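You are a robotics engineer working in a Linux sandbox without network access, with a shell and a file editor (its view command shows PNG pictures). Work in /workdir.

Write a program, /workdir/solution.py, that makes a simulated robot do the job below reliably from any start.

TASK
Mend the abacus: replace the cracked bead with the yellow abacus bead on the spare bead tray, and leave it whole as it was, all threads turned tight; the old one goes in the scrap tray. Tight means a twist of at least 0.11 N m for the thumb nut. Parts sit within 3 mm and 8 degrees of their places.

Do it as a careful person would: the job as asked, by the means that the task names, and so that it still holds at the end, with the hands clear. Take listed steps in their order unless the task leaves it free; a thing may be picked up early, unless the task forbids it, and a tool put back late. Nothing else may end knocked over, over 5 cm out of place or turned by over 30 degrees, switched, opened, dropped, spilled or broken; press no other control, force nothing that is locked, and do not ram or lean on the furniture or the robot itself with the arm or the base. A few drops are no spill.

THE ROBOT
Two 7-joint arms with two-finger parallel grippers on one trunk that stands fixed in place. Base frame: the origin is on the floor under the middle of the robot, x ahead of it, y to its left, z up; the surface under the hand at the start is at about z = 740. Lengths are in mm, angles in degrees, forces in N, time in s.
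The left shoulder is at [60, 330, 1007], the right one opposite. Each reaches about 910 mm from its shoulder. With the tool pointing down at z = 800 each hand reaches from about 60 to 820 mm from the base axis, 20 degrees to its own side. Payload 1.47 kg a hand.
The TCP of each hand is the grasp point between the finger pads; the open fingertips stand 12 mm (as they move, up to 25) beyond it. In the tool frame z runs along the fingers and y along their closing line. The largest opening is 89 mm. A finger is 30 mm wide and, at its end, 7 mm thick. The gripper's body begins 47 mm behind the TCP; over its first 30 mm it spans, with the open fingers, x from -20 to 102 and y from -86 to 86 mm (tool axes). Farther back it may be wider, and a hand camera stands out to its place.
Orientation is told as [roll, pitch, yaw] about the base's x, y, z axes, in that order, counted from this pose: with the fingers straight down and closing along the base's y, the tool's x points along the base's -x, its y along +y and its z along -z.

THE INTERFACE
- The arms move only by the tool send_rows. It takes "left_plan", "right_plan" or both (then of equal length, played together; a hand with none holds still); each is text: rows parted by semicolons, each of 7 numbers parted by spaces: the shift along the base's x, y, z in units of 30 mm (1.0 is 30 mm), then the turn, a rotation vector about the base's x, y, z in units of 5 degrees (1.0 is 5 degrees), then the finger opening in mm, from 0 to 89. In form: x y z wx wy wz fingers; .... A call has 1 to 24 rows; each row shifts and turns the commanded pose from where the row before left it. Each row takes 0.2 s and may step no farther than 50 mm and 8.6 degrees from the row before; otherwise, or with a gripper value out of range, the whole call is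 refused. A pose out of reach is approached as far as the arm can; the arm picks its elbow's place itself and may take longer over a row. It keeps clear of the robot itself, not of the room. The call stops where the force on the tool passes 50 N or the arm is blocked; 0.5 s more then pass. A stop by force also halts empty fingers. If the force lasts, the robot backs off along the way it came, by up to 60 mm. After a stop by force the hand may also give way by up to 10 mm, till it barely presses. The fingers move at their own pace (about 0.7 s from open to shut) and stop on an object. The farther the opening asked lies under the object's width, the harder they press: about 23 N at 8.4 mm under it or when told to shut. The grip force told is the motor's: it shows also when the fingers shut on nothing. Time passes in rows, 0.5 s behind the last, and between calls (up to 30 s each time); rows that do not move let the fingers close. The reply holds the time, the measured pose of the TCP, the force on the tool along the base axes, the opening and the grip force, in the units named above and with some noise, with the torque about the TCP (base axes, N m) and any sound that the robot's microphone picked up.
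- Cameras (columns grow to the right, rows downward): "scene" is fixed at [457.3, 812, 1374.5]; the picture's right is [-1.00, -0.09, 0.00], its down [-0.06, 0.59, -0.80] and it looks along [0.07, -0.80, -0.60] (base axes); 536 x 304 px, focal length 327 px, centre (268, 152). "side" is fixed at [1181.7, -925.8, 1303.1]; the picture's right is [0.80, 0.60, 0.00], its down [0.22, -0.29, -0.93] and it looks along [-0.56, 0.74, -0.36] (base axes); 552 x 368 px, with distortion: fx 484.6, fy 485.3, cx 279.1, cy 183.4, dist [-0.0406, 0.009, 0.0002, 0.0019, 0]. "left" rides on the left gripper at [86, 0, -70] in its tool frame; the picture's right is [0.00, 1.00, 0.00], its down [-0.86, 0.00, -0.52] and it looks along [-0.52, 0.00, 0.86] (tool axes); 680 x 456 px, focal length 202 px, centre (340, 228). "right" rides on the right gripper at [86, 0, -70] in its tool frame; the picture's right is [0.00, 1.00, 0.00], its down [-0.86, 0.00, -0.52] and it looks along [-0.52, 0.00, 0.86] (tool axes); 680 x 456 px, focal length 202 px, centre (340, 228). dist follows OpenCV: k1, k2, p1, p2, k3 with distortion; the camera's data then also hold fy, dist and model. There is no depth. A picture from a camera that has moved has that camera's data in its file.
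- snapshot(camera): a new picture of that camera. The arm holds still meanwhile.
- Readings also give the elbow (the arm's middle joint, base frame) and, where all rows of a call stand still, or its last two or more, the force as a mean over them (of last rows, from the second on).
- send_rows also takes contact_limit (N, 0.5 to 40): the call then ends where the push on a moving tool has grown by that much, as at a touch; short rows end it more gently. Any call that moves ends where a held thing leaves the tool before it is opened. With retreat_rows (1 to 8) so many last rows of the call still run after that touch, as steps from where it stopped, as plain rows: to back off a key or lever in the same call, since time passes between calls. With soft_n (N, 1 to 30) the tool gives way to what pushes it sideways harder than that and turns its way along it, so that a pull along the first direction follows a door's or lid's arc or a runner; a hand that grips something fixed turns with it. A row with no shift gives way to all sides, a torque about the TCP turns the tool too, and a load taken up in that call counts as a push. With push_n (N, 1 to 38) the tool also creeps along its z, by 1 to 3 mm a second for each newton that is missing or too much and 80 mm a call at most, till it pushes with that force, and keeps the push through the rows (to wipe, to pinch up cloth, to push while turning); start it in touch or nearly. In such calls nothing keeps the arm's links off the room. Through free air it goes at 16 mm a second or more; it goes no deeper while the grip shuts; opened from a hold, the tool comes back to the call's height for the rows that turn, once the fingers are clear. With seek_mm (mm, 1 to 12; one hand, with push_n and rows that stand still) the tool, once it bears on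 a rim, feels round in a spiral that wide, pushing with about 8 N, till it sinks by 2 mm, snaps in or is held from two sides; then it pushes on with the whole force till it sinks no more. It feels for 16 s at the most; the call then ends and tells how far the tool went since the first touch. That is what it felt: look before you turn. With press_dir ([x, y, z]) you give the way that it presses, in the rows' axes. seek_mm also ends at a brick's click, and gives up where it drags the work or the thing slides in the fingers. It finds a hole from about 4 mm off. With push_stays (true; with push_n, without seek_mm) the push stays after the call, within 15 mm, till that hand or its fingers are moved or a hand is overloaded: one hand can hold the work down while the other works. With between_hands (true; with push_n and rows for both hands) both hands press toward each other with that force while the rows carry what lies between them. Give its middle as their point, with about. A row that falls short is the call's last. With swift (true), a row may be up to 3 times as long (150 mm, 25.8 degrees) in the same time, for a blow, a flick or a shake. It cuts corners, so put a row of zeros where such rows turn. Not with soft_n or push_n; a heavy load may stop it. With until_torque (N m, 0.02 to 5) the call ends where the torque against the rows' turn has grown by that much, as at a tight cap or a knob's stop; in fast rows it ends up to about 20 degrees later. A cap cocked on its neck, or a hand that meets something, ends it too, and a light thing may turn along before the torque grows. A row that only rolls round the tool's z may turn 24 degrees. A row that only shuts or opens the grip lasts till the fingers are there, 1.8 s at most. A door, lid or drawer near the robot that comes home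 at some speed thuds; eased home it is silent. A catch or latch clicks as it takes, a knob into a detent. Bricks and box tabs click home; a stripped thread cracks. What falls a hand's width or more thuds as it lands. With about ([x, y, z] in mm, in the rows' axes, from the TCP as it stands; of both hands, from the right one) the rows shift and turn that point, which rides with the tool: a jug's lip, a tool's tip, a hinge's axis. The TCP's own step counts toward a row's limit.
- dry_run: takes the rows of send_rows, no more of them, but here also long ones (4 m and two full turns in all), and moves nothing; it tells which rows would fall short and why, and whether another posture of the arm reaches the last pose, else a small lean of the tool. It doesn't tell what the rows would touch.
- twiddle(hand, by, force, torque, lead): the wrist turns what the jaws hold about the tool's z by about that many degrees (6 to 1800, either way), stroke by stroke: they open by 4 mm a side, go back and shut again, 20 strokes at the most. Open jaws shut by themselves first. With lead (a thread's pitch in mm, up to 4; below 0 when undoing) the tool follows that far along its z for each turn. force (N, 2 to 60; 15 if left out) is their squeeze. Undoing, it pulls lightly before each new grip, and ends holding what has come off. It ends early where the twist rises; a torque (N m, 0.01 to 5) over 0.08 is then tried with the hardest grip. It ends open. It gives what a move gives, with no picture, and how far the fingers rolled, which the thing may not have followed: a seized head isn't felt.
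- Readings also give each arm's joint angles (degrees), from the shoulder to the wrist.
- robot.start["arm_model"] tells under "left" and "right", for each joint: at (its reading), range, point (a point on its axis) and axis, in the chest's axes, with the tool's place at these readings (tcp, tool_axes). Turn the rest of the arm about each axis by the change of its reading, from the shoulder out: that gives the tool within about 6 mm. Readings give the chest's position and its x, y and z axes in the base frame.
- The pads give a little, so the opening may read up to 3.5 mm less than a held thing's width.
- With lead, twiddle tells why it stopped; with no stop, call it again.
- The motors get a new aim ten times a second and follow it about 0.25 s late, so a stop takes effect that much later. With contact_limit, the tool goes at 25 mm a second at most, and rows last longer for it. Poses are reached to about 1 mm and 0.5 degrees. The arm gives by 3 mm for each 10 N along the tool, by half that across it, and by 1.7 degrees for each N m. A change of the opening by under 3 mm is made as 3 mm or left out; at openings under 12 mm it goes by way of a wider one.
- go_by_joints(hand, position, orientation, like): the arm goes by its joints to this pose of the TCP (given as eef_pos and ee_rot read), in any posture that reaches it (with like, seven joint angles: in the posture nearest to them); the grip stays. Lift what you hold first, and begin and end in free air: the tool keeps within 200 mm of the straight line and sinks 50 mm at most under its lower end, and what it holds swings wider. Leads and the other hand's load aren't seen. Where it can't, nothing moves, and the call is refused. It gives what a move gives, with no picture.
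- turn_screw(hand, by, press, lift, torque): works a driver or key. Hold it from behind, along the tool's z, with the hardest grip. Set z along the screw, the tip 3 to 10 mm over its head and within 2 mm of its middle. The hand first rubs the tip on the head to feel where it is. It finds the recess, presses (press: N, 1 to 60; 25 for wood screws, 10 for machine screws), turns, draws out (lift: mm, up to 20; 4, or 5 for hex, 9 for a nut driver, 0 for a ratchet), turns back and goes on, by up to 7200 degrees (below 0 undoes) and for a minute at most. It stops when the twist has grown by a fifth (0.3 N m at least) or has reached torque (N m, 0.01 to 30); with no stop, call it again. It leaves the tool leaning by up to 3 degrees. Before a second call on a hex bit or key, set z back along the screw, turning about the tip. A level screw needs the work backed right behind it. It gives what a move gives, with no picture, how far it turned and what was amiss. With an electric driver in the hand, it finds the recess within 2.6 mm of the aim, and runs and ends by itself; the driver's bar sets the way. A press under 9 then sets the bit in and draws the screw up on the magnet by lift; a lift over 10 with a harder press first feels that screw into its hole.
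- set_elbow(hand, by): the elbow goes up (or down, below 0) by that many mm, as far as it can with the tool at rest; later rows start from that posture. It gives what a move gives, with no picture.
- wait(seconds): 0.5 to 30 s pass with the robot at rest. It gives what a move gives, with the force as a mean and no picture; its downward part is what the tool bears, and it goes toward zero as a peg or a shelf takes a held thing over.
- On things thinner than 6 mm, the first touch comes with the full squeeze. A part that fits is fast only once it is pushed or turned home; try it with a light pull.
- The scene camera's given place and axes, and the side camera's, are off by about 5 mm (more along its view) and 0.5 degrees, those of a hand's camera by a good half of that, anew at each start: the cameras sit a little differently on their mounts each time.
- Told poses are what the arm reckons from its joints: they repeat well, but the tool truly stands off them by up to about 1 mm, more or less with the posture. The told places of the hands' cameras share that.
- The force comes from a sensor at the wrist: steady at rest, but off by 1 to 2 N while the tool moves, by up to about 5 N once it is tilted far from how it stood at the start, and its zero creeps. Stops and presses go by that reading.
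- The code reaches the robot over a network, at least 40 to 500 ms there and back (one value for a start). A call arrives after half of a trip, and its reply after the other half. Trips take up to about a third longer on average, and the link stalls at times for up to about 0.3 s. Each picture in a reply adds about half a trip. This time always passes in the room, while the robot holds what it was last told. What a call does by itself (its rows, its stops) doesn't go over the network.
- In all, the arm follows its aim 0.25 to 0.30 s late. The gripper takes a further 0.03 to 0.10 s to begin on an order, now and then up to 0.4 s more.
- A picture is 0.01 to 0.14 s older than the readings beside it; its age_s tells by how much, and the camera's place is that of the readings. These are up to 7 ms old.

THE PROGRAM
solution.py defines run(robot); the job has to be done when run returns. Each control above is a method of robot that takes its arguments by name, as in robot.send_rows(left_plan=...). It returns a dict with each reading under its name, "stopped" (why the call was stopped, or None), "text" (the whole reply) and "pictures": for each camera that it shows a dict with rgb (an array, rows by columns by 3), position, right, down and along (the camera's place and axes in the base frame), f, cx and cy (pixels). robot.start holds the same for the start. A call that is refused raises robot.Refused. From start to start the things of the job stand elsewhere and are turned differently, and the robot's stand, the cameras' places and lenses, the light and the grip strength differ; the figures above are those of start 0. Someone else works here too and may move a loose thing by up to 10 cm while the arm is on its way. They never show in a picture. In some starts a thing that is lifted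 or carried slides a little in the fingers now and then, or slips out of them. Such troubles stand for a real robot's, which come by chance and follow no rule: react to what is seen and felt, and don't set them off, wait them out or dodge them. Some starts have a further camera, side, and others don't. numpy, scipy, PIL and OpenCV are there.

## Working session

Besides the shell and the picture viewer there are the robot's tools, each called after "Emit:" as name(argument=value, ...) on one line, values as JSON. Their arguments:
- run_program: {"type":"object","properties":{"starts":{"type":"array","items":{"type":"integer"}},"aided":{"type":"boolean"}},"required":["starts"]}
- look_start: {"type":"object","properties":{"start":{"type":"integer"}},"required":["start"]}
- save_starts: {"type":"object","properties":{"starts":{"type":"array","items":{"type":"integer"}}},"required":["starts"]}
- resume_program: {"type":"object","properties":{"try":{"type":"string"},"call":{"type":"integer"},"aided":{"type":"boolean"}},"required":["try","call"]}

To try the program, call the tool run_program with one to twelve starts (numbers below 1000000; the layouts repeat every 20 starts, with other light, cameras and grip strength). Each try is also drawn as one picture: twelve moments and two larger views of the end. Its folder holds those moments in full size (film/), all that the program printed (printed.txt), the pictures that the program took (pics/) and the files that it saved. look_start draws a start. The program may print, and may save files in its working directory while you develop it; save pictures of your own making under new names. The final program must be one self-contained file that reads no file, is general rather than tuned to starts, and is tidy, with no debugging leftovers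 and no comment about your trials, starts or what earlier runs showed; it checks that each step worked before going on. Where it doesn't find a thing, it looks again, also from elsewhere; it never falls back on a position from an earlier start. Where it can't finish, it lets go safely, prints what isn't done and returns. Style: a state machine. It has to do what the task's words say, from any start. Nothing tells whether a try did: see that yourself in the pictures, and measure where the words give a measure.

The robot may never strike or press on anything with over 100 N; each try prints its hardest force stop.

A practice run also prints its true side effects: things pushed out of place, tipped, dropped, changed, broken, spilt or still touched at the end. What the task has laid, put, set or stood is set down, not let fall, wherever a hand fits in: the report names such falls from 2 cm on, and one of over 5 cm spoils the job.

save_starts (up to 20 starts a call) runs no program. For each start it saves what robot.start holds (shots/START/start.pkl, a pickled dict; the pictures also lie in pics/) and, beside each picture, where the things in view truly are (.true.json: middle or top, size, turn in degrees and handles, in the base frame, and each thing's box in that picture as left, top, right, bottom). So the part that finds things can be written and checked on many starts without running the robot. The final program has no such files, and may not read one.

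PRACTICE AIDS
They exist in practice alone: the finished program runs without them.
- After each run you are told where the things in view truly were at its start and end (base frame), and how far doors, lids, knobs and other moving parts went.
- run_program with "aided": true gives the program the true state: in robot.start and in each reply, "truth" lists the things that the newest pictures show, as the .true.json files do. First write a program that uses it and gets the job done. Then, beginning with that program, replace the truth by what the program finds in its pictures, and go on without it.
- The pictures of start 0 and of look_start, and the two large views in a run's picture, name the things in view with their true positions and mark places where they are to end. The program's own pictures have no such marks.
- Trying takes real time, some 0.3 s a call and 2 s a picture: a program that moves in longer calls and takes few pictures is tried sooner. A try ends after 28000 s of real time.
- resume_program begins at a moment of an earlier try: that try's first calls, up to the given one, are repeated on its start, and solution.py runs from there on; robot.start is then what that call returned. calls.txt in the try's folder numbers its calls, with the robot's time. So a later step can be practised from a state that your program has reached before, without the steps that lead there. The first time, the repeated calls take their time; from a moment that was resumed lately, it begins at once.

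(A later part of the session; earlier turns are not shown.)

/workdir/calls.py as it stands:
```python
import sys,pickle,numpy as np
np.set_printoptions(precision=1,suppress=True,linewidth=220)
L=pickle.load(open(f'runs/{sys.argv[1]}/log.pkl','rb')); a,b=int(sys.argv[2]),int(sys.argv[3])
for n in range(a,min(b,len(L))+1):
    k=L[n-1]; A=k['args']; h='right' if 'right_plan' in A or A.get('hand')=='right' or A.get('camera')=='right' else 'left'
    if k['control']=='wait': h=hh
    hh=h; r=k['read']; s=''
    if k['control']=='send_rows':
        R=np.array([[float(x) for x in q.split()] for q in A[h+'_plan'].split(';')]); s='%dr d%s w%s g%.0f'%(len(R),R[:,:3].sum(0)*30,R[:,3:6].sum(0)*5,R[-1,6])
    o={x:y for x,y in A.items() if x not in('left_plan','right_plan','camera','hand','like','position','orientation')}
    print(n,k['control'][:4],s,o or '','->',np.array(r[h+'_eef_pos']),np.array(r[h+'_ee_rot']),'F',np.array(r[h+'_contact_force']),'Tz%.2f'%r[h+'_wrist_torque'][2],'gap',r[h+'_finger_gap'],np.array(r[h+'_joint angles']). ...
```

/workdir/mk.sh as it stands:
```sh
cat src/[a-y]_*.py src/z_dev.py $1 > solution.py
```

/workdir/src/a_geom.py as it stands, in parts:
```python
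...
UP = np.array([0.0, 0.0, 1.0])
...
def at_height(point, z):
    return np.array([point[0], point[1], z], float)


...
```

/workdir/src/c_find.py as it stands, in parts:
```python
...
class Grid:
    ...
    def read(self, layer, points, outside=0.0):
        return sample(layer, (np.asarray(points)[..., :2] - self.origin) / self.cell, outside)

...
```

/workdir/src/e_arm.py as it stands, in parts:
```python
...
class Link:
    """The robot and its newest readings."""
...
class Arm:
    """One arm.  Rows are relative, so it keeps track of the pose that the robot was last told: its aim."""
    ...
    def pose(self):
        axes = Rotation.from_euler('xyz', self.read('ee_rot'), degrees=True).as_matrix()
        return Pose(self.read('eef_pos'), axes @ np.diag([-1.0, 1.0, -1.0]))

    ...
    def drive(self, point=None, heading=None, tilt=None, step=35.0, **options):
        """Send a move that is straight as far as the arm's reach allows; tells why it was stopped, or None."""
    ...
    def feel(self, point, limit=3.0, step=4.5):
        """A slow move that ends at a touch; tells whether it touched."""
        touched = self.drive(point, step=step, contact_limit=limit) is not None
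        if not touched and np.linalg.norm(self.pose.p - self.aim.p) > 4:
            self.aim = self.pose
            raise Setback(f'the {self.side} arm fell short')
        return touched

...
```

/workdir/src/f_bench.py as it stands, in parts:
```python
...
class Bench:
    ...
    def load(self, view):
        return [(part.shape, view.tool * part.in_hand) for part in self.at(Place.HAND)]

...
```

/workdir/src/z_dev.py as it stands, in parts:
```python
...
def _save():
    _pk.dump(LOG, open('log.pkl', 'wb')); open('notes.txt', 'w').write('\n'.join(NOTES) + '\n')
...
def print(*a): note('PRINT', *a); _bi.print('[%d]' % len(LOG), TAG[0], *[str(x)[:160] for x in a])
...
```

Emit:
resume_program(try="012_start55", call=370)

```text
start 55: the program ran to its end; ended at 600 s after 4 calls; force stops 0; side effects: abacus red is still touched; picture: runs/013_start55/film.png
truly, at the start (base frame, mm): abacus base middle [626.0, -78.0, 830.0], turned -104.0 degrees; blue abacus bead middle [638.0, -30.0, 773.0], turned -104.0 degrees; blue abacus bead middle [638.0, -30.0, 791.0], turned -104.0 degrees; blue abacus bead middle [638.0, -30.0, 809.0], turned -104.0 degrees; blue abacus bead middle [638.0, -30.0, 827.0], turned -104.0 degrees; yellow abacus bead middle [626.0, -78.0, 773.0], turned -104.0 degrees; yellow abacus bead middle [626.0, -78.0, 791.0], turned -104.0 degrees; yellow abacus bead middle [626.0, -78.0, 809.0], turned -104.0 degrees; yellow abacus bead middle [653.0, 146.0, 753.0], turned -95.0 degrees; green abacus bead middle [614.0, -127.0, 773.0], turned -104.0 degrees; green abacus bead middle [614.0, -127.0, 791.0], turned -104.0 degrees; green abacus bead middle [614.0, -127.0, 809.0], turned -104.0 degrees; green abacus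 bead middle [614.0, -127.0, 827.0], turned -104.0 degrees; abacus beam middle [626.0, -78.0, 860.0], turned -104.0 degrees; red abacus bead middle [638.0, -30.0, 875.0], turned -104.0 degrees; red abacus bead middle [626.0, -78.0, 875.0], turned -104.0 degrees
truly, at the end (base frame, mm): abacus base middle [625.0, -78.0, 830.0], turned -104.0 degrees; blue abacus bead middle [637.0, -29.0, 773.0], turned -104.0 degrees; blue abacus bead middle [637.0, -29.0, 791.0], turned -104.0 degrees; blue abacus bead middle [637.0, -29.0, 809.0], turned -104.0 degrees; blue abacus bead middle [637.0, -28.0, 827.0], turned -104.0 degrees; yellow abacus bead middle [625.0, -78.0, 773.0], turned -104.0 degrees; yellow abacus bead middle [625.0, -78.0, 791.0], turned -104.0 degrees; yellow abacus bead middle [625.0, -78.0, 809.0], turned -104.0 degrees; yellow abacus bead middle [626.0, -77.0, 827.0], turned -109.0 degrees; green abacus bead middle [614.0, -126.0, 773.0], turned -104.0 degrees; green abacus bead middle [614.0, -126.0, 791.0], turned -104.0 degrees; green abacus bead middle [614.0, -126.0, 809.0], turned -103.0 degrees; green abacus bead middle [614.0, -126.0, 827.0], turned -103.0 degrees; abacus beam middle [626.0, -77.0, 860.0], turned -103.0 degrees; red abacus bead middle [669.0, -455.0, 761.0], turned -165.0 degrees; red abacus bead middle [626.0, -77.0, 928.0], turned -103.0 degrees
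start [626.1 -77.7 935.2] [   0.     0.  -103.5] [-0.9 -0.6  0.6] [0.07, -0.13, -0.01] 34.0 595.9
push [626.3 -77.6 935.4] [   0.1    0.  -103.5] [-1.2 -0.5  2.2] [0.03, -0.13, -0.01] 34.0 596.9
push [626.2 -77.8 935.2] [   0.1    0.  -103.5] [-1.3 -1.   3.2] [0.05, -0.11, 0.0] 34.0 597.9
push [626.1 -78.  935. ] [   0.1    0.  -103.5] [-1.6 -1.2  4.3] [0.05, -0.11, 0.0] 34.0 598.9
push [626.  -78.  934.9] [   0.1    0.  -103.5] [-1.8 -1.2  4.5] [0.04, -0.11, 0.0] 34.0 599.8
```

```bash
cd /workdir && cat > x2.py <<'E'
def run(robot):
    link = Link(robot); arm = Arm(link, 'right'); arm.grip = 0.0
    say = lambda t: _bi.print(t, arm.pose.p, arm.read('ee_rot'), arm.read('contact_force'), arm.read('wrist_torque').round(2).tolist(), arm.gap, link.readings['clock'])
    say('start'); p0 = arm.pose.p
    for d in [(0,0),(1,0),(-1,0),(0,1),(0,-1),(-1,-1),(1,1)]:
        q = p0 + np.array([*d, 0.]) * 1.2
        arm.drive(at_height(q, p0[2] + 7)); t = arm.feel(q - 6 * UP, 3, 1.5); say(f'{d} {t}')
        arm.drive(at_height(q, p0[2] + 7))
    arm.drive(p0 + 7 * UP); t = arm.feel(p0 - 6 * UP, 3, 1.5); say(f'again {t}')
    for lim in (5, 7, 9, 12):
        t = arm.feel(p0 - 8 * UP, lim, 1.5); say(f'lim {lim} {t}')
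        if not t: break
    _save()
E
sh mk.sh x2.py
```

```text
(no output)
```

Emit:
resume_program(try="012_start55", call=370)

```text
start 55: the program ran to its end; ended at 633 s after 25 calls; force stops 0; side effects: abacus red is still touched; picture: runs/014_start55/film.png
truly, at the start (base frame, mm): abacus base middle [626.0, -78.0, 830.0], turned -104.0 degrees; blue abacus bead middle [638.0, -30.0, 773.0], turned -104.0 degrees; blue abacus bead middle [638.0, -30.0, 791.0], turned -104.0 degrees; blue abacus bead middle [638.0, -30.0, 809.0], turned -104.0 degrees; blue abacus bead middle [638.0, -30.0, 827.0], turned -104.0 degrees; yellow abacus bead middle [626.0, -78.0, 773.0], turned -104.0 degrees; yellow abacus bead middle [626.0, -78.0, 791.0], turned -104.0 degrees; yellow abacus bead middle [626.0, -78.0, 809.0], turned -104.0 degrees; yellow abacus bead middle [653.0, 146.0, 753.0], turned -95.0 degrees; green abacus bead middle [614.0, -127.0, 773.0], turned -104.0 degrees; green abacus bead middle [614.0, -127.0, 791.0], turned -104.0 degrees; green abacus bead middle [614.0, -127.0, 809.0], turned -104.0 degrees; green abacus bead middle [614.0, -127.0, 827.0], turned -104.0 degrees; abacus beam middle [626.0, -78.0, 860.0], turned -104.0 degrees; red abacus bead middle [638.0, -30.0, 875.0], turned -104.0 degrees; red abacus bead middle [626.0, -78.0, 875.0], turned -104.0 degrees
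truly, at the end (base frame, mm): abacus base middle [625.0, -78.0, 830.0], turned -104.0 degrees; blue abacus bead middle [637.0, -29.0, 773.0], turned -104.0 degrees; blue abacus bead middle [637.0, -29.0, 791.0], turned -104.0 degrees; blue abacus bead middle [637.0, -29.0, 809.0], turned -104.0 degrees; blue abacus bead middle [637.0, -28.0, 827.0], turned -104.0 degrees; yellow abacus bead middle [625.0, -78.0, 773.0], turned -104.0 degrees; yellow abacus bead middle [625.0, -78.0, 791.0], turned -104.0 degrees; yellow abacus bead middle [625.0, -78.0, 809.0], turned -104.0 degrees; yellow abacus bead middle [626.0, -77.0, 827.0], turned -109.0 degrees; green abacus bead middle [614.0, -126.0, 773.0], turned -104.0 degrees; green abacus bead middle [614.0, -126.0, 791.0], turned -104.0 degrees; green abacus bead middle [614.0, -126.0, 809.0], turned -103.0 degrees; green abacus bead middle [614.0, -126.0, 827.0], turned -103.0 degrees; abacus beam middle [626.0, -77.0, 860.0], turned -103.0 degrees; red abacus bead middle [669.0, -455.0, 761.0], turned -165.0 degrees; red abacus bead middle [626.0, -77.0, 920.0], turned -103.0 degrees
start [626.1 -77.7 935.2] [   0.     0.  -103.5] [-0.9 -0.6  0.6] [0.07, -0.13, -0.01] 34.0 595.9
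(0, 0) False [625.4 -77.7 929.9] [   0.     0.  -103.5] [-0.7  0.   0.7] [0.0, -0.12, 0.0] 34.0 599.5
(1, 0) True [627.2 -77.8 936.1] [   0.     0.  -103.5] [-1.  -0.4  0.4] [0.01, -0.11, -0.01] 34.0 603.6
(-1, 0) False [624.7 -78.1 929.6] [   0.     0.  -103.5] [-0.8 -0.3  0.3] [0.04, -0.14, -0.01] 34.0 608.0
(0, 1) True [625.9 -76.7 936. ] [   0.     0.  -103.5] [-1.2 -0.4  0.6] [0.02, -0.16, 0.0] 34.0 612.3
(0, -1) False [626.2 -79.1 929.8] [   0.     0.  -103.5] [-0.8 -0.1  0.3] [0.03, -0.14, 0.0] 34.0 616.7
(-1, -1) False [625.  -79.1 930.2] [   0.     0.  -103.5] [-1.  -0.2  0.4] [0.04, -0.16, -0.01] 34.0 621.2
(1, 1) True [627.6 -76.3 936.7] [   0.     0.  -103.5] [-1.  -0.1  0.9] [0.02, -0.14, 0.0] 34.0 625.3
again True [625.7 -77.9 934.8] [   0.     0.  -103.5] [-0.8 -0.6  0.1] [0.02, -0.07, 0.0] 34.0 629.5
lim 5 True [625.7 -77.9 934.7] [   0.     0.  -103.5] [-0.7 -0.2  0.1] [0.03, -0.11, 0.0] 34.0 631.0
lim 7 False [625.9 -78.1 926.8] [   0.     0.  -103.5] [-0.8  0.1  0.3] [-0.01, -0.13, -0.01] 34.0 632.8
```

```bash
cd /workdir && for s in 40 41 43 44 46 47 53 55; do echo "--- $s"; awk '/== put_on:thumb/{p=1} p && $3=="roll" && ($4<0) { if ($4==-2) printf "%s ", $NF; else {z=$0; sub(/.*\] hd/,"hd",z); sub(/F.*Tz/,"",z); if($4==-300) printf "[%s %s] ", substr($5,1,1), z} } p && /PRINT/{printf "|\n"}' runs/012_start$s/notes.txt; done; python3 - <<'E'
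import pickle,glob,collections,re
C=collections.Counter()
for d in sorted(glob.glob('runs/012_*')):
    L=pickle.load(open(d+'/log.pkl','rb'))
    for n,k in enumerate(L):
        for key,v in k['reply'].items():
            if key not in('stopped','text','clock','truth') and 'joints allow' not in key and not key.startswith('stopped in'): print(d[-2:],n+1,k['tag'],key,str(v)[:100])
E
```

```text
--- 40
|
[F hd -181  0.01] [T hd 82  -0.02] 0.00 0.01 0.00 0.01 0.01 0.00 0.01 0.01 0.01 0.01 0.01 0.00 0.00 0.01 0.01 0.00 [F hd -181  0.00] [F hd -181  -0.03] [F hd -181  0.01] [T hd -94  0.01] 0.01 -0.01 0.00 0.00 0.02 0.01 0.01 0.00 0.00 0.00 0.00 0.01 0.01 0.00 0.01 0.01 [F hd -181  0.01] [F hd -181  0.00] [T hd 72  -0.10] 0.15 0.14 0.19 0.21 |
[T hd 119  -0.15] 0.20 0.31 |
[T hd 118  -0.21] 0.25 |
--- 41
[F hd -181  -0.01] [T hd 98  -0.01] 0.02 0.02 0.02 0.02 0.01 0.02 0.02 0.02 0.01 0.01 0.02 0.01 0.02 0.01 0.01 0.02 [F hd -181  0.00] [F hd -181  -0.01] [F hd -181  0.02] [F hd -181  -0.02] [F hd -181  -0.02] [F hd -181  -0.03] [T hd 108  -0.07] 0.08 0.07 0.17 0.17 0.15 0.24 0.26 |
--- 43
[F hd -170  -0.02] [F hd -170  0.01] [F hd -170  0.00] [F hd -170  0.00] [F hd -170  0.01] [T hd 38  0.01] 0.01 0.01 0.01 0.01 0.01 0.02 0.02 0.01 0.01 0.01 0.02 0.00 0.01 -0.02 0.01 0.02 [F hd -170  -0.02] [T hd -104  -0.08] 0.09 0.09 0.11 0.16 0.16 0.22 0.16 0.29 |
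[T hd 130  -0.17] 0.26 0.37 0.34 0.44 |
[T hd 130  -0.11] 0.30 |
|
--- 44
|
|
[F hd -167  0.00] [F hd -168  0.00] [F hd -167  0.00] [F hd -167  -0.01] [F hd -167  -0.02] [F hd -167  -0.03] [F hd -167  -0.01] [T hd 38  -0.09] 0.05 0.08 0.11 0.02 0.18 0.22 0.16 |
--- 46
[F hd -164  0.01] [F hd -164  0.00] [F hd -164  0.01] [F hd -163  0.01] [F hd -163  0.01] [F hd -164  0.00] [F hd -163  0.00] [T hd 78  -0.07] 0.09 0.07 0.11 0.14 0.15 0.19 |
[T hd 134  -0.17] 0.19 0.23 |
--- 47
|
|
[F hd -188  -0.01] [F hd -189  0.00] [F hd -188  0.01] [F hd -188  -0.03] [F hd -188  0.00] [F hd -188  0.00] [F hd -188  -0.04] [T hd 50  -0.10] 0.07 0.10 0.15 0.16 0.20 0.21 |
[T hd 112  -0.22] 0.23 |
[T hd 111  -0.25] 0.25 |
--- 53
[F hd -125  0.00] [F hd -125  0.01] [F hd -125  0.02] [F hd -125  -0.03] [F hd -125  0.01] [F hd -125  0.01] [F hd -125  0.00] [T hd 79  -0.10] 0.10 0.15 0.13 0.17 0.22 |
[T hd 174  -0.17] 0.22 |
--- 55
[F hd -126  0.02] |
|
[F hd -126  0.01] [F hd -126  0.01] [F hd -126  0.01] [F hd -126  0.01] [F hd -126  0.01] [F hd -126  0.00] [T hd 111  -0.01] 0.13 0.16 0.17 0.14 0.18 0.25 0.27 |
[T hd 173  -0.15] 0.22 0.22 0.26 |
[T hd 172  -0.21] 0.25 |
[T hd 172  -0.17] 0.10 0.23 |
[T hd 169  -0.20] 0.24 |
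[T hd 173  -0.17] 0.25 |
40 4 find_abacus: taken 
40 6 survey: taken 
40 8 survey: taken 
40 10 survey: taken 
40 12 survey: taken 
40 14 survey: taken 
40 17 survey: taken 
40 19 survey: taken 
40 21 survey: taken 
40 23 survey: taken 
40 27 unscrew:thumb nut taken 
40 29 unscrew:thumb nut taken 
40 32 unscrew:thumb nut taken 
40 75 park:thumb nut taken 
40 87 take_off:top rail taken 
40 89 take_off:top rail taken 
40 92 take_off:top rail taken 
40 95 take_off:top rail taken 
40 98 park:top rail taken 
40 110 take_off:first red bead taken 
40 113 take_off:first red bead taken 
40 116 take_off:first red bead taken 
40 119 take_off:first red bead taken 
40 122 perch:first red bead taken 
40 133 take_off:second red bead taken 
40 136 take_off:second red bead taken 
40 139 take_off:second red bead taken 
40 142 take_off:second red bead taken 
40 145 perch:second red bead taken 
40 156 take_off:third red bead taken 
40 159 take_off:third red bead taken 
40 162 take_off:third red bead taken 
40 165 take_off:third red bead taken 
40 168 perch:third red bead taken 
40 180 take_off:beam taken 
40 183 take_off:beam taken 
40 186 take_off:beam taken 
40 189 take_off:beam taken 
40 192 park:beam taken 
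40 204 take_off:cracked bead taken 
40 207 take_off:cracked bead taken 
40 210 take_off:cracked bead taken 
40 214 take_off:cracked bead taken 
40 217 scrap:cracked bead taken 
40 227 scrap:cracked bead taken 
40 229 pick_up:spare bead taken 
40 232 pick_up:spare bead taken 
40 237 pick_up:spare bead taken 
40 240 pick_up:spare bead taken 
40 244 put_on:spare bead taken 
40 246 put_on:spare bead taken 
40 256 put_on:spare bead taken 
40 259 pick_up:beam taken 
40 262 pick_up:beam taken 
40 267 pick_up:beam taken 
40 272 pick_up:beam taken 
40 275 pick_up:beam taken 
40 280 pick_up:beam taken 
40 283 pick_up:beam taken 
40 287 put_on:beam taken 
40 289 put_on:beam taken 
40 298 put_on:beam taken 
40 301 pick_up:third red bead taken 
40 304 pick_up:third red bead taken 
40 309 pick_up:third red bead taken 
40 312 pick_up:third red bead taken 
40 316 put_on:third red bead taken 
40 318 put_on:third red bead taken 
40 327 put_on:third red bead taken 
40 329 pick_up:second red bead taken 
40 332 pick_up:second red bead taken 
40 337 pick_up:second red bead taken 
40 340 pick_up:second red bead taken 
40 344 put_on:second red bead taken 
40 346 put_on:second red bead taken 
40 355 put_on:second red bead taken 
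40 357 pick_up:first red bead taken 
40 360 pick_up:first red bead taken 
40 365 pick_up:first red bead taken 
40 368 pick_up:first red bead taken 
40 372 put_on:first red bead taken 
40 374 put_on:first red bead taken 
40 383 put_on:first red bead taken 
40 386 pick_up:top rail taken 
40 389 pick_up:top rail taken 
40 394 pick_up:top rail taken 
40 397 pick_up:top rail taken 
40 401 put_on:top rail taken 
40 403 put_on:top rail taken 
40 411 put_on:top rail taken 
40 414 pick_up:thumb nut taken 
40 417 pick_up:thumb nut taken 
40 422 pick_up:thumb nut taken 
40 425 pick_up:thumb nut taken 
40 429 put_on:thumb nut taken 
40 431 put_on:thumb nut taken 
40 439 put_on:thumb nut taken 
40 441 put_on:thumb nut taken 
40 449 put_on:thumb nut taken 
40 452 screw_down:thumb nut taken 
40 454 screw_down:thumb nut taken 
40 457 screw_down:thumb nut taken 
40 539 screw_down:thumb nut taken 
40 541 screw_down:thumb nut taken 
40 544 screw_down:thumb nut taken 
40 559 screw_down:thumb nut taken 
40 561 screw_down:thumb nut taken 
40 564 screw_down:thumb nut taken 
40 575 screw_down:thumb nut taken 
40 577 check:thumb nut taken 
41 4 find_abacus: taken 
41 5 survey: taken 
41 7 survey: taken 
41 9 survey: taken 
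41 11 survey: taken 
41 13 survey: taken 
41 16 survey: taken 
41 18 survey: taken 
41 20 survey: taken 
41 22 survey: taken 
41 26 unscrew:thumb nut taken 
41 28 unscrew:thumb nut taken 
41 31 unscrew:thumb nut taken 
41 74 park:thumb nut taken 
41 86 take_off:top rail taken 
41 88 take_off:top rail taken 
41 91 take_off:top rail taken 
41 94 take_off:top rail taken 
41 97 park:top rail taken 
41 109 take_off:first red bead taken 
41 112 take_off:first red bead taken 
41 115 take_off:first red bead taken 
41 118 take_off:first red bead taken 
41 121 perch:first red bead taken 
41 132 take_off:second red bead taken 
41 135 take_off:second red bead taken 
41 138 take_off:second red bead taken 
41 141 take_off:second red bead taken 
41 144 perch:second red bead taken 
41 155 take_off:third red bead taken 
41 158 take_off:third red bead taken 
41 161 take_off:third red bead taken 
41 164 take_off:third red bead taken 
41 167 perch:third red bead taken 
41 179 take_off:beam taken 
41 182 take_off:beam taken 
41 185 take_off:beam taken 
41 188 take_off:beam taken 
41 191 park:beam taken 
41 203 take_off:cracked bead taken 
41 206 take_off:cracked bead taken 
41 209 take_off:cracked bead taken 
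41 213 take_off:cracked bead taken 
41 216 scrap:cracked bead taken 
41 226 scrap:cracked bead taken 
41 228 pick_up:spare bead taken 
41 231 pick_up:spare bead taken 
41 236 pick_up:spare bead taken 
41 239 pick_up:spare bead taken 
41 243 put_on:spare bead taken 
41 245 put_on:spare bead taken 
41 255 put_on:spare bead taken 
41 258 pick_up:beam taken 
41 261 pick_up:beam taken 
41 266 pick_up:beam taken 
41 269 pick_up:beam taken 
41 273 put_on:beam taken 
41 275 put_on:beam taken 
41 284 put_on:beam taken 
41 287 pick_up:third red bead taken 
41 290 pick_up:third red bead taken 
41 295 pick_up:third red bead taken 
41 298 pick_up:third red bead taken 
41 302 put_on:third red bead taken 
41 304 put_on:third red bead taken 
41 313 put_on:third red bead taken 
41 315 pick_up:second red bead taken 
41 318 pick_up:second red bead taken 
41 323 pick_up:second red bead taken 
41 326 pick_up:second red bead taken 
41 330 put_on:second red bead taken 
41 332 put_on:second red bead taken 
41 341 put_on:second red bead taken 
41 343 pick_up:first red bead taken 
41 346 pick_up:first red bead taken 
41 351 pick_up:first red bead taken 
41 354 pick_up:first red bead taken 
41 358 put_on:first red bead taken 
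41 360 put_on:first red bead taken 
41 369 put_on:first red bead taken 
41 372 pick_up:top rail taken 
41 375 pick_up:top rail taken 
41 380 pick_up:top rail taken 
41 389 locate:top rail taken 
41 392 pick_up:top rail taken 
41 395 pick_up:top rail taken 
41 400 pick_up:top rail taken 
41 403 pick_up:top rail taken 
41 407 put_on:top rail taken 
41 409 put_on:top rail taken 
41 417 put_on:top rail taken 
41 420 pick_up:thumb nut taken 
41 423 pick_up:thumb nut taken 
41 428 pick_up:thumb nut taken 
41 431 pick_up:thumb nut taken 
41 435 put_on:thumb nut taken 
41 437 put_on:thumb nut taken 
41 445 put_on:thumb nut taken 
41 448 screw_down:thumb nut taken 
41 450 screw_down:thumb nut taken 
41 453 screw_down:thumb nut taken 
41 518 screw_down:thumb nut taken 
41 520 check:thumb nut taken 
42 4 find_abacus: taken 
42 6 survey: taken 
42 8 survey: taken 
42 10 survey: taken 
42 12 survey: taken 
42 14 survey: taken 
42 17 survey: taken 
42 19 survey: taken 
42 21 survey: taken 
42 23 survey: taken 
42 27 unscrew:thumb nut taken 
42 29 unscrew:thumb nut taken 
42 32 unscrew:thumb nut taken 
42 75 park:thumb nut taken 
42 87 take_off:top rail taken 
42 89 take_off:top rail taken 
42 92 take_off:top rail taken 
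42 95 take_off:top rail taken 
42 98 park:top rail taken 
42 110 take_off:first red bead taken 
42 113 take_off:first red bead taken 
42 116 take_off:first red bead taken 
42 119 take_off:first red bead taken 
42 122 perch:first red bead taken 
42 133 take_off:second red bead taken 
42 136 take_off:second red bead taken 
42 139 take_off:second red bead taken 
42 142 take_off:second red bead taken 
42 145 perch:second red bead taken 
42 156 take_off:third red bead taken 
42 159 take_off:third red bead taken 
42 162 take_off:third red bead taken 
42 165 take_off:third red bead taken 
42 168 perch:third red bead taken 
42 180 take_off:beam taken 
42 183 take_off:beam taken 
42 186 take_off:beam taken 
42 189 take_off:beam taken 
42 192 park:beam taken 
42 204 take_off:cracked bead taken 
42 206 take_off:cracked bead taken 
42 208 take_off:cracked bead taken 
42 210 take_off:cracked bead taken 
42 212 take_off:cracked bead taken 
42 215 take_off:cracked bead taken 
42 217 take_off:cracked bead taken 
42 219 take_off:cracked bead taken 
42 221 take_off:cracked bead taken 
42 225 take_off:cracked bead taken 
42 228 take_off:cracked bead taken 
42 232 take_off:cracked bead taken 
42 236 take_off:cracked bead taken 
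42 239 scrap:cracked bead taken 
42 249 scrap:cracked bead taken 
42 252 locate:cracked bead taken 
42 254 locate:cracked bead taken 
42 257 pick_up:cracked bead taken 
42 260 pick_up:cracked bead taken 
42 265 pick_up:cracked bead taken 
42 268 pick_up:cracked bead taken 
42 271 scrap:cracked bead taken 
42 281 scrap:cracked bead taken 
42 283 locate:cracked bead taken 
42 285 locate:cracked bead taken 
42 288 pick_up:cracked bead taken 
42 291 pick_up:cracked bead taken 
42 296 pick_up:cracked bead taken 
42 299 pick_up:cracked bead taken 
42 304 scrap:cracked bead taken 
42 314 scrap:cracked bead taken 
42 317 locate:cracked bead taken 
42 319 locate:cracked bead taken 
42 322 pick_up:cracked bead taken 
42 325 pick_up:cracked bead taken 
42 330 pick_up:cracked bead taken 
42 333 pick_up:cracked bead taken 
42 336 scrap:cracked bead taken 
42 346 scrap:cracked bead taken 
42 348 locate:cracked bead taken 
42 350 locate:cracked bead taken 
42 353 pick_up:cracked bead taken 
42 356 pick_up:cracked bead taken 
42 361 pick_up:cracked bead taken 
42 364 pick_up:cracked bead taken 
42 367 scrap:cracked bead taken 
42 377 scrap:cracked bead taken 
42 380 locate:cracked bead taken 
42 382 locate:cracked bead taken 
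42 385 pick_up:cracked bead taken 
42 388 pick_up:cracked bead taken 
42 393 pick_up:cracked bead taken 
42 396 pick_up:cracked bead taken 
42 401 scrap:cracked bead taken 
42 411 scrap:cracked bead taken 
42 413 locate:cracked bead taken 
42 415 locate:cracked bead taken 
42 418 pick_up:cracked bead taken 
42 421 pick_up:cracked bead taken 
42 426 pick_up:cracked bead taken 
42 429 pick_up:cracked bead taken 
42 432 scrap:cracked bead taken 
42 442 scrap:cracked bead taken 
42 444 locate:cracked bead taken 
42 446 locate:cracked bead taken 
42 449 pick_up:cracked bead taken 
42 452 pick_up:cracked bead taken 
42 457 pick_up:cracked bead taken 
42 460 pick_up:cracked bead taken 
42 465 park:cracked bead taken 
43 5 find_abacus: taken 
43 7 survey: taken 
43 9 survey: taken 
43 11 survey: taken 
43 13 survey: taken 
43 15 survey: taken 
43 18 survey: taken 
43 20 survey: taken 
43 22 survey: taken 
43 24 survey: taken 
43 27 fetch_closer:thumb nut taken 
43 29 fetch_closer:thumb nut taken 
43 32 fetch_closer:thumb nut taken 
43 38 fetch_closer:thumb nut taken 
43 40 fetch_closer:thumb nut taken 
43 43 fetch_closer:thumb nut taken 
43 50 fetch_closer:thumb nut taken 
43 53 unscrew:thumb nut taken 
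43 55 unscrew:thumb nut taken 
43 58 unscrew:thumb nut taken 
43 100 park:thumb nut taken 
43 112 take_off:top rail taken 
43 114 take_off:top rail taken 
43 117 take_off:top rail taken 
43 120 take_off:top rail taken 
43 123 park:top rail taken 
43 135 take_off:first red bead taken 
43 138 take_off:first red bead taken 
43 141 take_off:first red bead taken 
43 144 take_off:first red bead taken 
43 147 perch:first red bead taken 
43 158 take_off:second red bead taken 
43 161 take_off:second red bead taken 
43 164 take_off:second red bead taken 
43 167 take_off:second red bead taken 
43 170 perch:second red bead taken 
43 181 take_off:third red bead taken 
43 184 take_off:third red bead taken 
43 187 take_off:third red bead taken 
43 190 take_off:third red bead taken 
43 193 perch:third red bead taken 
43 205 take_off:beam taken 
43 208 take_off:beam taken 
43 211 take_off:beam taken 
43 214 take_off:beam taken 
43 217 park:beam taken 
43 229 take_off:cracked bead taken 
43 232 take_off:cracked bead taken 
43 235 take_off:cracked bead taken 
43 239 take_off:cracked bead taken 
43 242 scrap:cracked bead taken 
43 252 scrap:cracked bead taken 
43 254 pick_up:spare bead taken 
43 257 pick_up:spare bead taken 
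43 262 pick_up:spare bead taken 
43 265 pick_up:spare bead taken 
43 269 put_on:spare bead taken 
43 271 put_on:spare bead taken 
43 281 put_on:spare bead taken 
43 284 pick_up:beam taken 
43 287 pick_up:beam taken 
43 292 pick_up:beam taken 
43 295 pick_up:beam taken 
43 299 put_on:beam taken 
43 301 put_on:beam taken 
43 310 put_on:beam taken 
43 313 pick_up:third red bead taken 
43 316 pick_up:third red bead taken 
43 321 pick_up:third red bead taken 
43 324 pick_up:third red bead taken 
43 328 put_on:third red bead taken 
43 330 put_on:third red bead taken 
43 339 put_on:third red bead taken 
< truncated lines 433-776 >
...thumb nut taken 
47 430 put_on:thumb nut taken 
47 432 put_on:thumb nut taken 
47 440 put_on:thumb nut taken 
47 442 put_on:thumb nut taken 
47 450 put_on:thumb nut taken 
47 453 screw_down:thumb nut taken 
47 455 screw_down:thumb nut taken 
47 458 screw_down:thumb nut taken 
47 501 screw_down:thumb nut taken 
47 503 screw_down:thumb nut taken 
47 506 screw_down:thumb nut taken 
47 518 screw_down:thumb nut taken 
47 520 screw_down:thumb nut taken 
47 523 screw_down:thumb nut taken 
47 534 screw_down:thumb nut taken 
47 536 check:thumb nut taken 
50 5 find_abacus: taken 
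50 7 survey: taken 
50 9 survey: taken 
50 11 survey: taken 
50 13 survey: taken 
50 15 survey: taken 
50 18 survey: taken 
50 20 survey: taken 
50 22 survey: taken 
50 24 survey: taken 
50 28 unscrew:thumb nut taken 
50 30 unscrew:thumb nut taken 
50 33 unscrew:thumb nut taken 
50 74 park:thumb nut taken 
50 86 take_off:top rail taken 
50 88 take_off:top rail taken 
50 91 take_off:top rail taken 
50 94 take_off:top rail taken 
50 97 park:top rail taken 
50 109 take_off:first red bead taken 
50 112 take_off:first red bead taken 
50 115 take_off:first red bead taken 
50 118 take_off:first red bead taken 
50 121 perch:first red bead taken 
50 132 take_off:second red bead taken 
50 135 take_off:second red bead taken 
50 138 take_off:second red bead taken 
50 141 take_off:second red bead taken 
50 144 perch:second red bead taken 
50 155 take_off:third red bead taken 
50 158 take_off:third red bead taken 
50 161 take_off:third red bead taken 
50 164 take_off:third red bead taken 
50 167 perch:third red bead taken 
50 179 take_off:beam taken 
50 182 take_off:beam taken 
50 185 take_off:beam taken 
50 188 take_off:beam taken 
50 191 park:beam taken 
50 203 take_off:cracked bead taken 
50 206 take_off:cracked bead taken 
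50 210 take_off:cracked bead taken 
50 214 take_off:cracked bead taken 
50 217 scrap:cracked bead taken 
50 227 scrap:cracked bead taken 
50 229 pick_up:spare bead taken 
50 232 pick_up:spare bead taken 
50 237 pick_up:spare bead taken 
50 240 pick_up:spare bead taken 
50 244 put_on:spare bead taken 
50 246 put_on:spare bead taken 
50 256 put_on:spare bead taken 
50 259 pick_up:beam taken 
50 262 pick_up:beam taken 
50 267 pick_up:beam taken 
50 270 pick_up:beam taken 
50 274 put_on:beam taken 
50 276 put_on:beam taken 
50 285 put_on:beam taken 
50 288 pick_up:third red bead taken 
50 291 pick_up:third red bead taken 
50 296 pick_up:third red bead taken 
50 299 pick_up:third red bead taken 
50 303 put_on:third red bead taken 
50 305 put_on:third red bead taken 
50 315 put_on:third red bead taken 
50 317 pick_up:second red bead taken 
50 320 pick_up:second red bead taken 
50 325 pick_up:second red bead taken 
50 328 pick_up:second red bead taken 
50 332 put_on:second red bead taken 
50 334 put_on:second red bead taken 
50 343 put_on:second red bead taken 
50 345 pick_up:first red bead taken 
50 348 pick_up:first red bead taken 
50 353 pick_up:first red bead taken 
50 356 pick_up:first red bead taken 
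50 360 put_on:first red bead taken 
50 362 put_on:first red bead taken 
50 371 put_on:first red bead taken 
50 373 put_on:first red bead taken 
50 382 put_on:first red bead taken 
50 385 pick_up:top rail taken 
50 388 pick_up:top rail taken 
50 393 pick_up:top rail taken 
50 396 pick_up:top rail taken 
50 400 put_on:top rail taken 
50 402 put_on:top rail taken 
50 410 put_on:top rail taken 
50 413 pick_up:thumb nut taken 
50 416 pick_up:thumb nut taken 
50 421 pick_up:thumb nut taken 
50 424 pick_up:thumb nut taken 
50 428 put_on:thumb nut taken 
50 430 put_on:thumb nut taken 
50 438 put_on:thumb nut taken 
50 441 screw_down:thumb nut taken 
50 443 screw_down:thumb nut taken 
50 446 screw_down:thumb nut taken 
50 549 screw_down:thumb nut taken 
50 551 screw_down:thumb nut taken 
50 554 screw_down:thumb nut taken 
50 568 screw_down:thumb nut taken 
50 570 screw_down:thumb nut taken 
50 573 screw_down:thumb nut taken 
50 588 screw_down:thumb nut taken 
50 590 screw_down:thumb nut taken 
50 593 screw_down:thumb nut taken 
50 605 screw_down:thumb nut taken 
50 607 screw_down:thumb nut taken 
50 610 screw_down:thumb nut taken 
50 621 screw_down:thumb nut taken 
50 623 check:thumb nut taken 
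53 5 find_abacus: taken 
53 7 survey: taken 
53 9 survey: taken 
53 11 survey: taken 
53 13 survey: taken 
53 15 survey: taken 
53 18 survey: taken 
53 20 survey: taken 
53 22 survey: taken 
53 24 survey: taken 
53 29 unscrew:thumb nut taken 
53 31 unscrew:thumb nut taken 
53 33 unscrew:thumb nut taken 
53 35 unscrew:thumb nut taken 
53 37 unscrew:thumb nut taken 
53 40 unscrew:thumb nut taken 
53 42 unscrew:thumb nut taken 
53 44 unscrew:thumb nut taken 
53 46 unscrew:thumb nut taken 
53 49 unscrew:thumb nut taken 
53 51 unscrew:thumb nut taken 
53 54 unscrew:thumb nut taken 
53 95 park:thumb nut taken 
53 107 take_off:top rail taken 
53 109 take_off:top rail taken 
53 112 take_off:top rail taken 
53 115 take_off:top rail taken 
53 118 park:top rail taken 
53 130 take_off:first red bead taken 
53 133 take_off:first red bead taken 
53 136 take_off:first red bead taken 
53 139 take_off:first red bead taken 
53 142 perch:first red bead taken 
53 153 take_off:second red bead taken 
53 156 take_off:second red bead taken 
53 159 take_off:second red bead taken 
53 162 take_off:second red bead taken 
53 165 perch:second red bead taken 
53 176 take_off:third red bead taken 
53 179 take_off:third red bead taken 
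53 182 take_off:third red bead taken 
53 185 take_off:third red bead taken 
53 188 perch:third red bead taken 
53 200 take_off:beam taken 
53 203 take_off:beam taken 
53 206 take_off:beam taken 
53 209 take_off:beam taken 
53 212 park:beam taken 
53 224 take_off:cracked bead taken 
53 227 take_off:cracked bead taken 
53 230 take_off:cracked bead taken 
53 234 take_off:cracked bead taken 
53 237 scrap:cracked bead taken 
53 247 scrap:cracked bead taken 
53 253 pick_up:spare bead taken 
53 256 pick_up:spare bead taken 
53 261 pick_up:spare bead taken 
53 264 pick_up:spare bead taken 
53 268 put_on:spare bead taken 
53 270 put_on:spare bead taken 
53 280 put_on:spare bead taken 
53 286 pick_up:beam taken 
53 289 pick_up:beam taken 
53 294 pick_up:beam taken 
53 297 pick_up:beam taken 
53 301 put_on:beam taken 
53 303 put_on:beam taken 
53 312 put_on:beam taken 
53 315 pick_up:third red bead taken 
53 318 pick_up:third red bead taken 
53 323 pick_up:third red bead taken 
53 326 pick_up:third red bead taken 
53 330 put_on:third red bead taken 
53 332 put_on:third red bead taken 
53 341 put_on:third red bead taken 
53 343 pick_up:second red bead taken 
53 346 pick_up:second red bead taken 
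53 351 pick_up:second red bead taken 
53 354 pick_up:second red bead taken 
53 358 put_on:second red bead taken 
53 360 put_on:second red bead taken 
53 369 put_on:second red bead taken 
53 371 pick_up:first red bead taken 
53 374 pick_up:first red bead taken 
53 379 pick_up:first red bead taken 
53 382 pick_up:first red bead taken 
53 386 put_on:first red bead taken 
53 388 put_on:first red bead taken 
53 397 put_on:first red bead taken 
53 400 pick_up:top rail taken 
53 403 pick_up:top rail taken 
53 408 pick_up:top rail taken 
53 411 pick_up:top rail taken 
53 415 put_on:top rail taken 
53 417 put_on:top rail taken 
53 425 put_on:top rail taken 
53 428 pick_up:thumb nut taken 
53 431 pick_up:thumb nut taken 
53 436 pick_up:thumb nut taken 
53 439 pick_up:thumb nut taken 
53 443 put_on:thumb nut taken 
53 445 put_on:thumb nut taken 
53 453 put_on:thumb nut taken 
53 456 screw_down:thumb nut taken 
53 458 screw_down:thumb nut taken 
53 461 screw_down:thumb nut taken 
53 502 screw_down:thumb nut taken 
53 504 screw_down:thumb nut taken 
53 507 screw_down:thumb nut taken 
53 518 screw_down:thumb nut taken 
53 520 check:thumb nut taken 
54 5 find_abacus: taken 
54 7 survey: taken 
54 9 survey: taken 
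54 11 survey: taken 
54 13 survey: taken 
54 15 survey: taken 
54 18 survey: taken 
54 20 survey: taken 
54 22 survey: taken 
54 24 survey: taken 
54 28 unscrew:thumb nut taken 
54 30 unscrew:thumb nut taken 
54 33 unscrew:thumb nut taken 
54 76 park:thumb nut taken 
54 88 take_off:top rail taken 
54 90 take_off:top rail taken 
54 93 take_off:top rail taken 
54 96 take_off:top rail taken 
54 99 park:top rail taken 
54 101 park:top rail taken 
54 113 take_off:first red bead taken 
54 116 take_off:first red bead taken 
54 119 take_off:first red bead taken 
54 122 take_off:first red bead taken 
54 125 perch:first red bead taken 
54 136 take_off:second red bead taken 
54 139 take_off:second red bead taken 
54 142 take_off:second red bead taken 
54 145 take_off:second red bead taken 
54 148 perch:second red bead taken 
54 159 take_off:third red bead taken 
54 162 take_off:third red bead taken 
54 165 take_off:third red bead taken 
54 168 take_off:third red bead taken 
54 171 perch:third red bead taken 
54 183 take_off:beam taken 
54 186 take_off:beam taken 
54 189 take_off:beam taken 
54 192 take_off:beam taken 
54 195 park:beam taken 
54 207 take_off:cracked bead taken 
54 210 take_off:cracked bead taken 
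54 213 take_off:cracked bead taken 
54 217 take_off:cracked bead taken 
54 220 scrap:cracked bead taken 
54 230 scrap:cracked bead taken 
55 6 find_abacus: taken 
55 8 survey: taken 
55 10 survey: taken 
55 12 survey: taken 
55 14 survey: taken 
55 16 survey: taken 
55 19 survey: taken 
55 21 survey: taken 
55 23 survey: taken 
55 25 survey: taken 
55 30 unscrew:thumb nut taken 
55 32 unscrew:thumb nut taken 
55 34 unscrew:thumb nut taken 
55 36 unscrew:thumb nut taken 
55 38 unscrew:thumb nut taken 
55 41 unscrew:thumb nut taken 
55 43 unscrew:thumb nut taken 
55 45 unscrew:thumb nut taken 
55 47 unscrew:thumb nut taken 
55 50 unscrew:thumb nut taken 
55 52 unscrew:thumb nut taken 
55 55 unscrew:thumb nut taken 
55 96 park:thumb nut taken 
55 108 take_off:top rail taken 
55 110 take_off:top rail taken 
55 113 take_off:top rail taken 
55 116 take_off:top rail taken 
55 119 park:top rail taken 
55 131 take_off:first red bead taken 
55 134 take_off:first red bead taken 
55 137 take_off:first red bead taken 
55 140 take_off:first red bead taken 
55 143 perch:first red bead taken 
55 154 take_off:second red bead taken 
55 157 take_off:second red bead taken 
55 160 take_off:second red bead taken 
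55 163 take_off:second red bead taken 
55 166 perch:second red bead taken 
55 177 take_off:third red bead taken 
55 180 take_off:third red bead taken 
55 183 take_off:third red bead taken 
55 186 take_off:third red bead taken 
55 189 perch:third red bead taken 
55 201 take_off:beam taken 
55 204 take_off:beam taken 
55 207 take_off:beam taken 
55 210 take_off:beam taken 
55 213 park:beam taken 
55 225 take_off:cracked bead taken 
55 228 take_off:cracked bead taken 
55 231 take_off:cracked bead taken 
55 235 take_off:cracked bead taken 
55 238 scrap:cracked bead taken 
55 248 scrap:cracked bead taken 
55 250 pick_up:spare bead taken 
55 253 pick_up:spare bead taken 
55 258 pick_up:spare bead taken 
55 261 pick_up:spare bead taken 
55 265 put_on:spare bead taken 
55 267 put_on:spare bead taken 
55 277 put_on:spare bead taken 
55 280 pick_up:beam taken 
55 283 pick_up:beam taken 
55 288 pick_up:beam taken 
55 291 pick_up:beam taken 
55 295 put_on:beam taken 
55 297 put_on:beam taken 
55 307 put_on:beam taken 
55 310 pick_up:third red bead taken 
55 313 pick_up:third red bead taken 
55 318 pick_up:third red bead taken 
55 321 pick_up:third red bead taken 
55 325 put_on:third red bead taken 
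55 327 put_on:third red bead taken 
55 336 put_on:third red bead taken 
55 338 put_on:third red bead taken 
55 347 put_on:third red bead taken 
55 349 pick_up:second red bead taken 
55 352 pick_up:second red bead taken 
55 357 pick_up:second red bead taken 
55 360 pick_up:second red bead taken 
55 364 put_on:second red bead taken 
55 366 put_on:second red bead taken 
55 375 put_on:second red bead taken 
55 377 put_on:second red bead taken 
55 388 put_on:second red bead taken 
55 390 pick_up:first red bead taken 
55 393 pick_up:first red bead taken 
55 398 pick_up:first red bead taken 
55 401 pick_up:first red bead taken 
55 405 put_on:first red bead taken 
55 407 put_on:first red bead taken 
55 416 put_on:first red bead taken 
55 418 put_on:first red bead taken 
55 428 put_on:first red bead taken 
55 431 pick_up:top rail taken 
55 434 pick_up:top rail taken 
55 439 pick_up:top rail taken 
55 442 pick_up:top rail taken 
55 446 put_on:top rail taken 
55 448 put_on:top rail taken 
55 457 put_on:top rail taken 
55 460 pick_up:thumb nut taken 
55 463 pick_up:thumb nut taken 
55 468 pick_up:thumb nut taken 
55 471 pick_up:thumb nut taken 
55 475 put_on:thumb nut taken 
55 477 put_on:thumb nut taken 
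55 487 screw_down:thumb nut taken 
55 491 screw_down:thumb nut taken 
55 493 screw_down:thumb nut taken 
55 496 screw_down:thumb nut taken 
55 539 screw_down:thumb nut taken 
55 541 screw_down:thumb nut taken 
55 544 screw_down:thumb nut taken 
55 561 screw_down:thumb nut taken 
55 563 screw_down:thumb nut taken 
55 566 screw_down:thumb nut taken 
55 578 screw_down:thumb nut taken 
55 580 screw_down:thumb nut taken 
55 583 screw_down:thumb nut taken 
55 597 screw_down:thumb nut taken 
55 599 screw_down:thumb nut taken 
55 602 screw_down:thumb nut taken 
55 615 screw_down:thumb nut taken 
55 617 screw_down:thumb nut taken 
55 620 screw_down:thumb nut taken 
55 631 screw_down:thumb nut taken 
55 633 check:thumb nut taken 
58 5 find_abacus: taken 
58 7 survey: taken 
58 9 survey: taken 
58 11 survey: taken 
58 13 survey: taken 
58 15 survey: taken 
58 18 survey: taken 
58 20 survey: taken 
58 22 survey: taken 
58 24 survey: taken 
58 28 unscrew:thumb nut taken 
58 30 unscrew:thumb nut taken 
58 33 unscrew:thumb nut taken 
58 76 park:thumb nut taken 
58 88 take_off:top rail taken 
58 90 take_off:top rail taken 
58 93 take_off:top rail taken 
58 96 take_off:top rail taken 
58 99 park:top rail taken 
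58 111 take_off:first red bead taken 
58 114 take_off:first red bead taken 
58 117 take_off:first red bead taken 
58 120 take_off:first red bead taken 
58 123 perch:first red bead taken 
58 134 take_off:second red bead taken 
58 137 take_off:second red bead taken 
58 140 take_off:second red bead taken 
58 143 take_off:second red bead taken 
58 146 perch:second red bead taken 
58 157 take_off:third red bead taken 
58 160 take_off:third red bead taken 
58 163 take_off:third red bead taken 
58 166 take_off:third red bead taken 
58 169 perch:third red bead taken 
58 181 take_off:beam taken 
58 184 take_off:beam taken 
58 187 take_off:beam taken 
58 190 take_off:beam taken 
58 193 park:beam taken 
58 205 take_off:cracked bead taken 
58 208 take_off:cracked bead taken 
58 211 take_off:cracked bead taken 
58 218 locate:cracked bead taken 
58 220 take_off:cracked bead taken 
58 223 take_off:cracked bead taken 
58 226 take_off:cracked bead taken 
58 230 take_off:cracked bead taken 
58 233 scrap:cracked bead taken 
58 243 scrap:cracked bead taken 
```

```bash
cd /workdir && ls runs | tr '\n' ' '; python3 calls.py 012_start41 378 392 | cut -c1-200; python3 calls.py 012_start58 211 216 | cut -c1-200; grep -A8 "\[262" runs/012_start40/notes.txt | cut -c1-130 | head -20
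```

```text
002_start0 003_start0 004_start0 005_start0 006_start0 007_start0 008_start10 009_start16 009_start17 010_start20 010_start21 010_start22 010_start23 010_start24 010_start25 010_start26 010_start27 010_start28 010_start29 011_start40 011_start41 011_start42 011_start43 011_start44 011_start46 011_start47 011_start50 011_start53 011_start54 012_start40 012_start41 012_start42 012_start43 012_start44 012_start46 012_start47 012_start50 012_start53 012_start54 012_start55 012_start58 013_start55 014_start55 378 send 8r d[  0.   0. -15.] w[0. 0. 0.] g46 {'contact_limit': 3.0} -> [682.4 173.4 763.7] [  0.2   0.  105.3] F [-0.3 -0.6  1.2] Tz-0.01 gap 45.9  stopped in row 8 (left hand): the force on the tool
379 send 1r d[0.  0.  2.2] w[0. 0. 0.] g46  -> [682.3 173.5 765.7] [  0.2   0.  105.3] F [-0.2 -0.7  1. ] Tz0.00 gap 45.9  
380 snap   -> [682.3 173.5 765.7] [  0.2   0.  105.3] F [-0.2 -0.7  1. ] Tz0.00 gap 45.9  
381 send 1r d[0. 0. 0.] w[0. 0. 0.] g0  -> [682.3 173.4 765.6] [  0.2   0.  105.3] F [-0.2 -0.8  0.9] Tz0.00 gap 27.9  
382 send 3r d[ 0.  0. 35.] w[0. 0. 0.] g0  -> [682.3 174.1 801.1] [  0.    0.  105.2] F [-0.3 -0.6  0.9] Tz-0.01 gap 0.0  stopped in row 3 (left hand): the held thing left the tool; the commanded pose
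383 send 1r d[0. 0. 0.] w[0. 0. 0.] g46  -> [682.5 173.9 801.1] [  0.    0.  105.2] F [-0.2 -0.5  1. ] Tz-0.01 gap 45.6  
384 send 24r d[  0.    0.  107.3] w[0. 0. 0.] g46 {'contact_limit': 3.0} -> [682.3 174.1 909.7] [  0.    0.  105.2] F [-0.2 -0.3  0.8] Tz-0.01 gap 45.6  
385 send 12r d[ 0.   0.  53.6] w[0. 0. 0.] g46 {'contact_limit': 3.0} -> [682.7 174.3 963.1] [  0.    0.  105.2] F [-0.3 -0.2  0.7] Tz-0.01 gap 45.6  
386 send 1r d[ 0.  0. 23.] w[0. 0. 0.] g46  -> [681.6 173.8 986.1] [  0.    0.  105.2] F [-0.3 -0.6  0.8] Tz0.01 gap 45.6  
387 send 1r d[0. 0. 0.] w[0. 0. 0.] g89  -> [682.  174.2 985.9] [  0.    0.  105.2] F [-0.3 -0.5  0.8] Tz0.00 gap 88.5  
388 send 8r d[-77.7  20.1  -0.3] w[-13.4 -13.6  60.8] g89  -> [604.  193.8 985.9] [  0.3  20.  166.1] F [-1.4  0.8  1.4] Tz-0.03 gap 88.5  
389 snap   -> [604.  193.8 985.9] [  0.3  20.  166.1] F [-1.4  0.8  1.4] Tz-0.03 gap 88.5  
390 send 1r d[0. 0. 0.] w[0. 0. 0.] g46  -> [604.5 193.6 986.2] [  0.3  19.9 165.9] F [-1.3  0.4  1.7] Tz-0.01 gap 45.6  
391 send 8r d[69.7 -0.8 -0.3] w[ 13.3  13.8 -59.1] g46  -> [674.1 193.6 986.5] [ -0.1  -0.2 106.9] F [ 0.1 -0.6  1.3] Tz-0.02 gap 45.6  
392 snap   -> [674.1 193.6 986.5] [ -0.1  -0.2 106.9] F [ 0.1 -0.6  1.3] Tz-0.02 gap 45.6  
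211 snap   -> [ 436.1 -136.6  848. ] [   0.    35.1 -145.4] F [0.  0.3 2.3] Tz0.03 gap 41.1  
212 send 1r d[0. 0. 0.] w[0. 0. 0.] g0  -> [ 436.  -136.8  847.7] [   0.1   35.1 -145.4] F [ 0.6 -0.5  2. ] Tz0.04 gap 36.1  
213 send 24r d[  0.    0.  107.5] w[0. 0. 0.] g0 {'contact_limit': 3.0} -> [ 436.  -136.3  889.8] [   0.1   35.  -145.4] F [ 0.8 -2.  -1.9] Tz0.02 gap 5.9  stopped in row 11 (left hand): the held thin
214 send 1r d[0. 0. 0.] w[0. 0. 0.] g42  -> [ 435.7 -135.3  890. ] [   0.    35.  -145.4] F [ 0.5 -0.7  0.1] Tz0.07 gap 42.0  
215 send 16r d[ 0.  0. 72.] w[0. 0. 0.] g42 {'contact_limit': 3.0} -> [ 435.6 -135.2  962.4] [   0.1   35.  -145.4] F [ 0.7 -0.7  0. ] Tz0.06 gap 42.0  
216 send 1r d[ 0.  0. 23.] w[0. 0. 0.] g42  -> [ 434.8 -136.   984. ] [   0.    35.  -145.5] F [ 0.7 -0.5 -0.2] Tz0.06 gap 42.0  
[262 407s]    refine beam [502.5  41.5 739.5] 179.9 s0.84
[264 410s]    feel False to [502.5  41.5 774.5] at [502.7  41.5 774.9] F[0.2 0.  0.3]
[265 412s]    feel True to [502.5  41.5 759.5] at [502.7  41.2 766.7] F[0.  0.  0.9]
[267 413s]    refine beam [501.3  39.3 739.5] 179.2 s0.13
[267 413s] PRINT pick_up: the beam has moved
[267 413s] == recover:beam left wall 1300
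[269 423s]    feel False to [502.8  41.4 962. ] at [502.8  41.8 963.2] F[ 0.3 -0.1  0.1]
[270 424s] == pick_up:beam left wall 1310
[272 424s]    refine beam [455.4 -40.8 740. ] -0.9 s0.88
```

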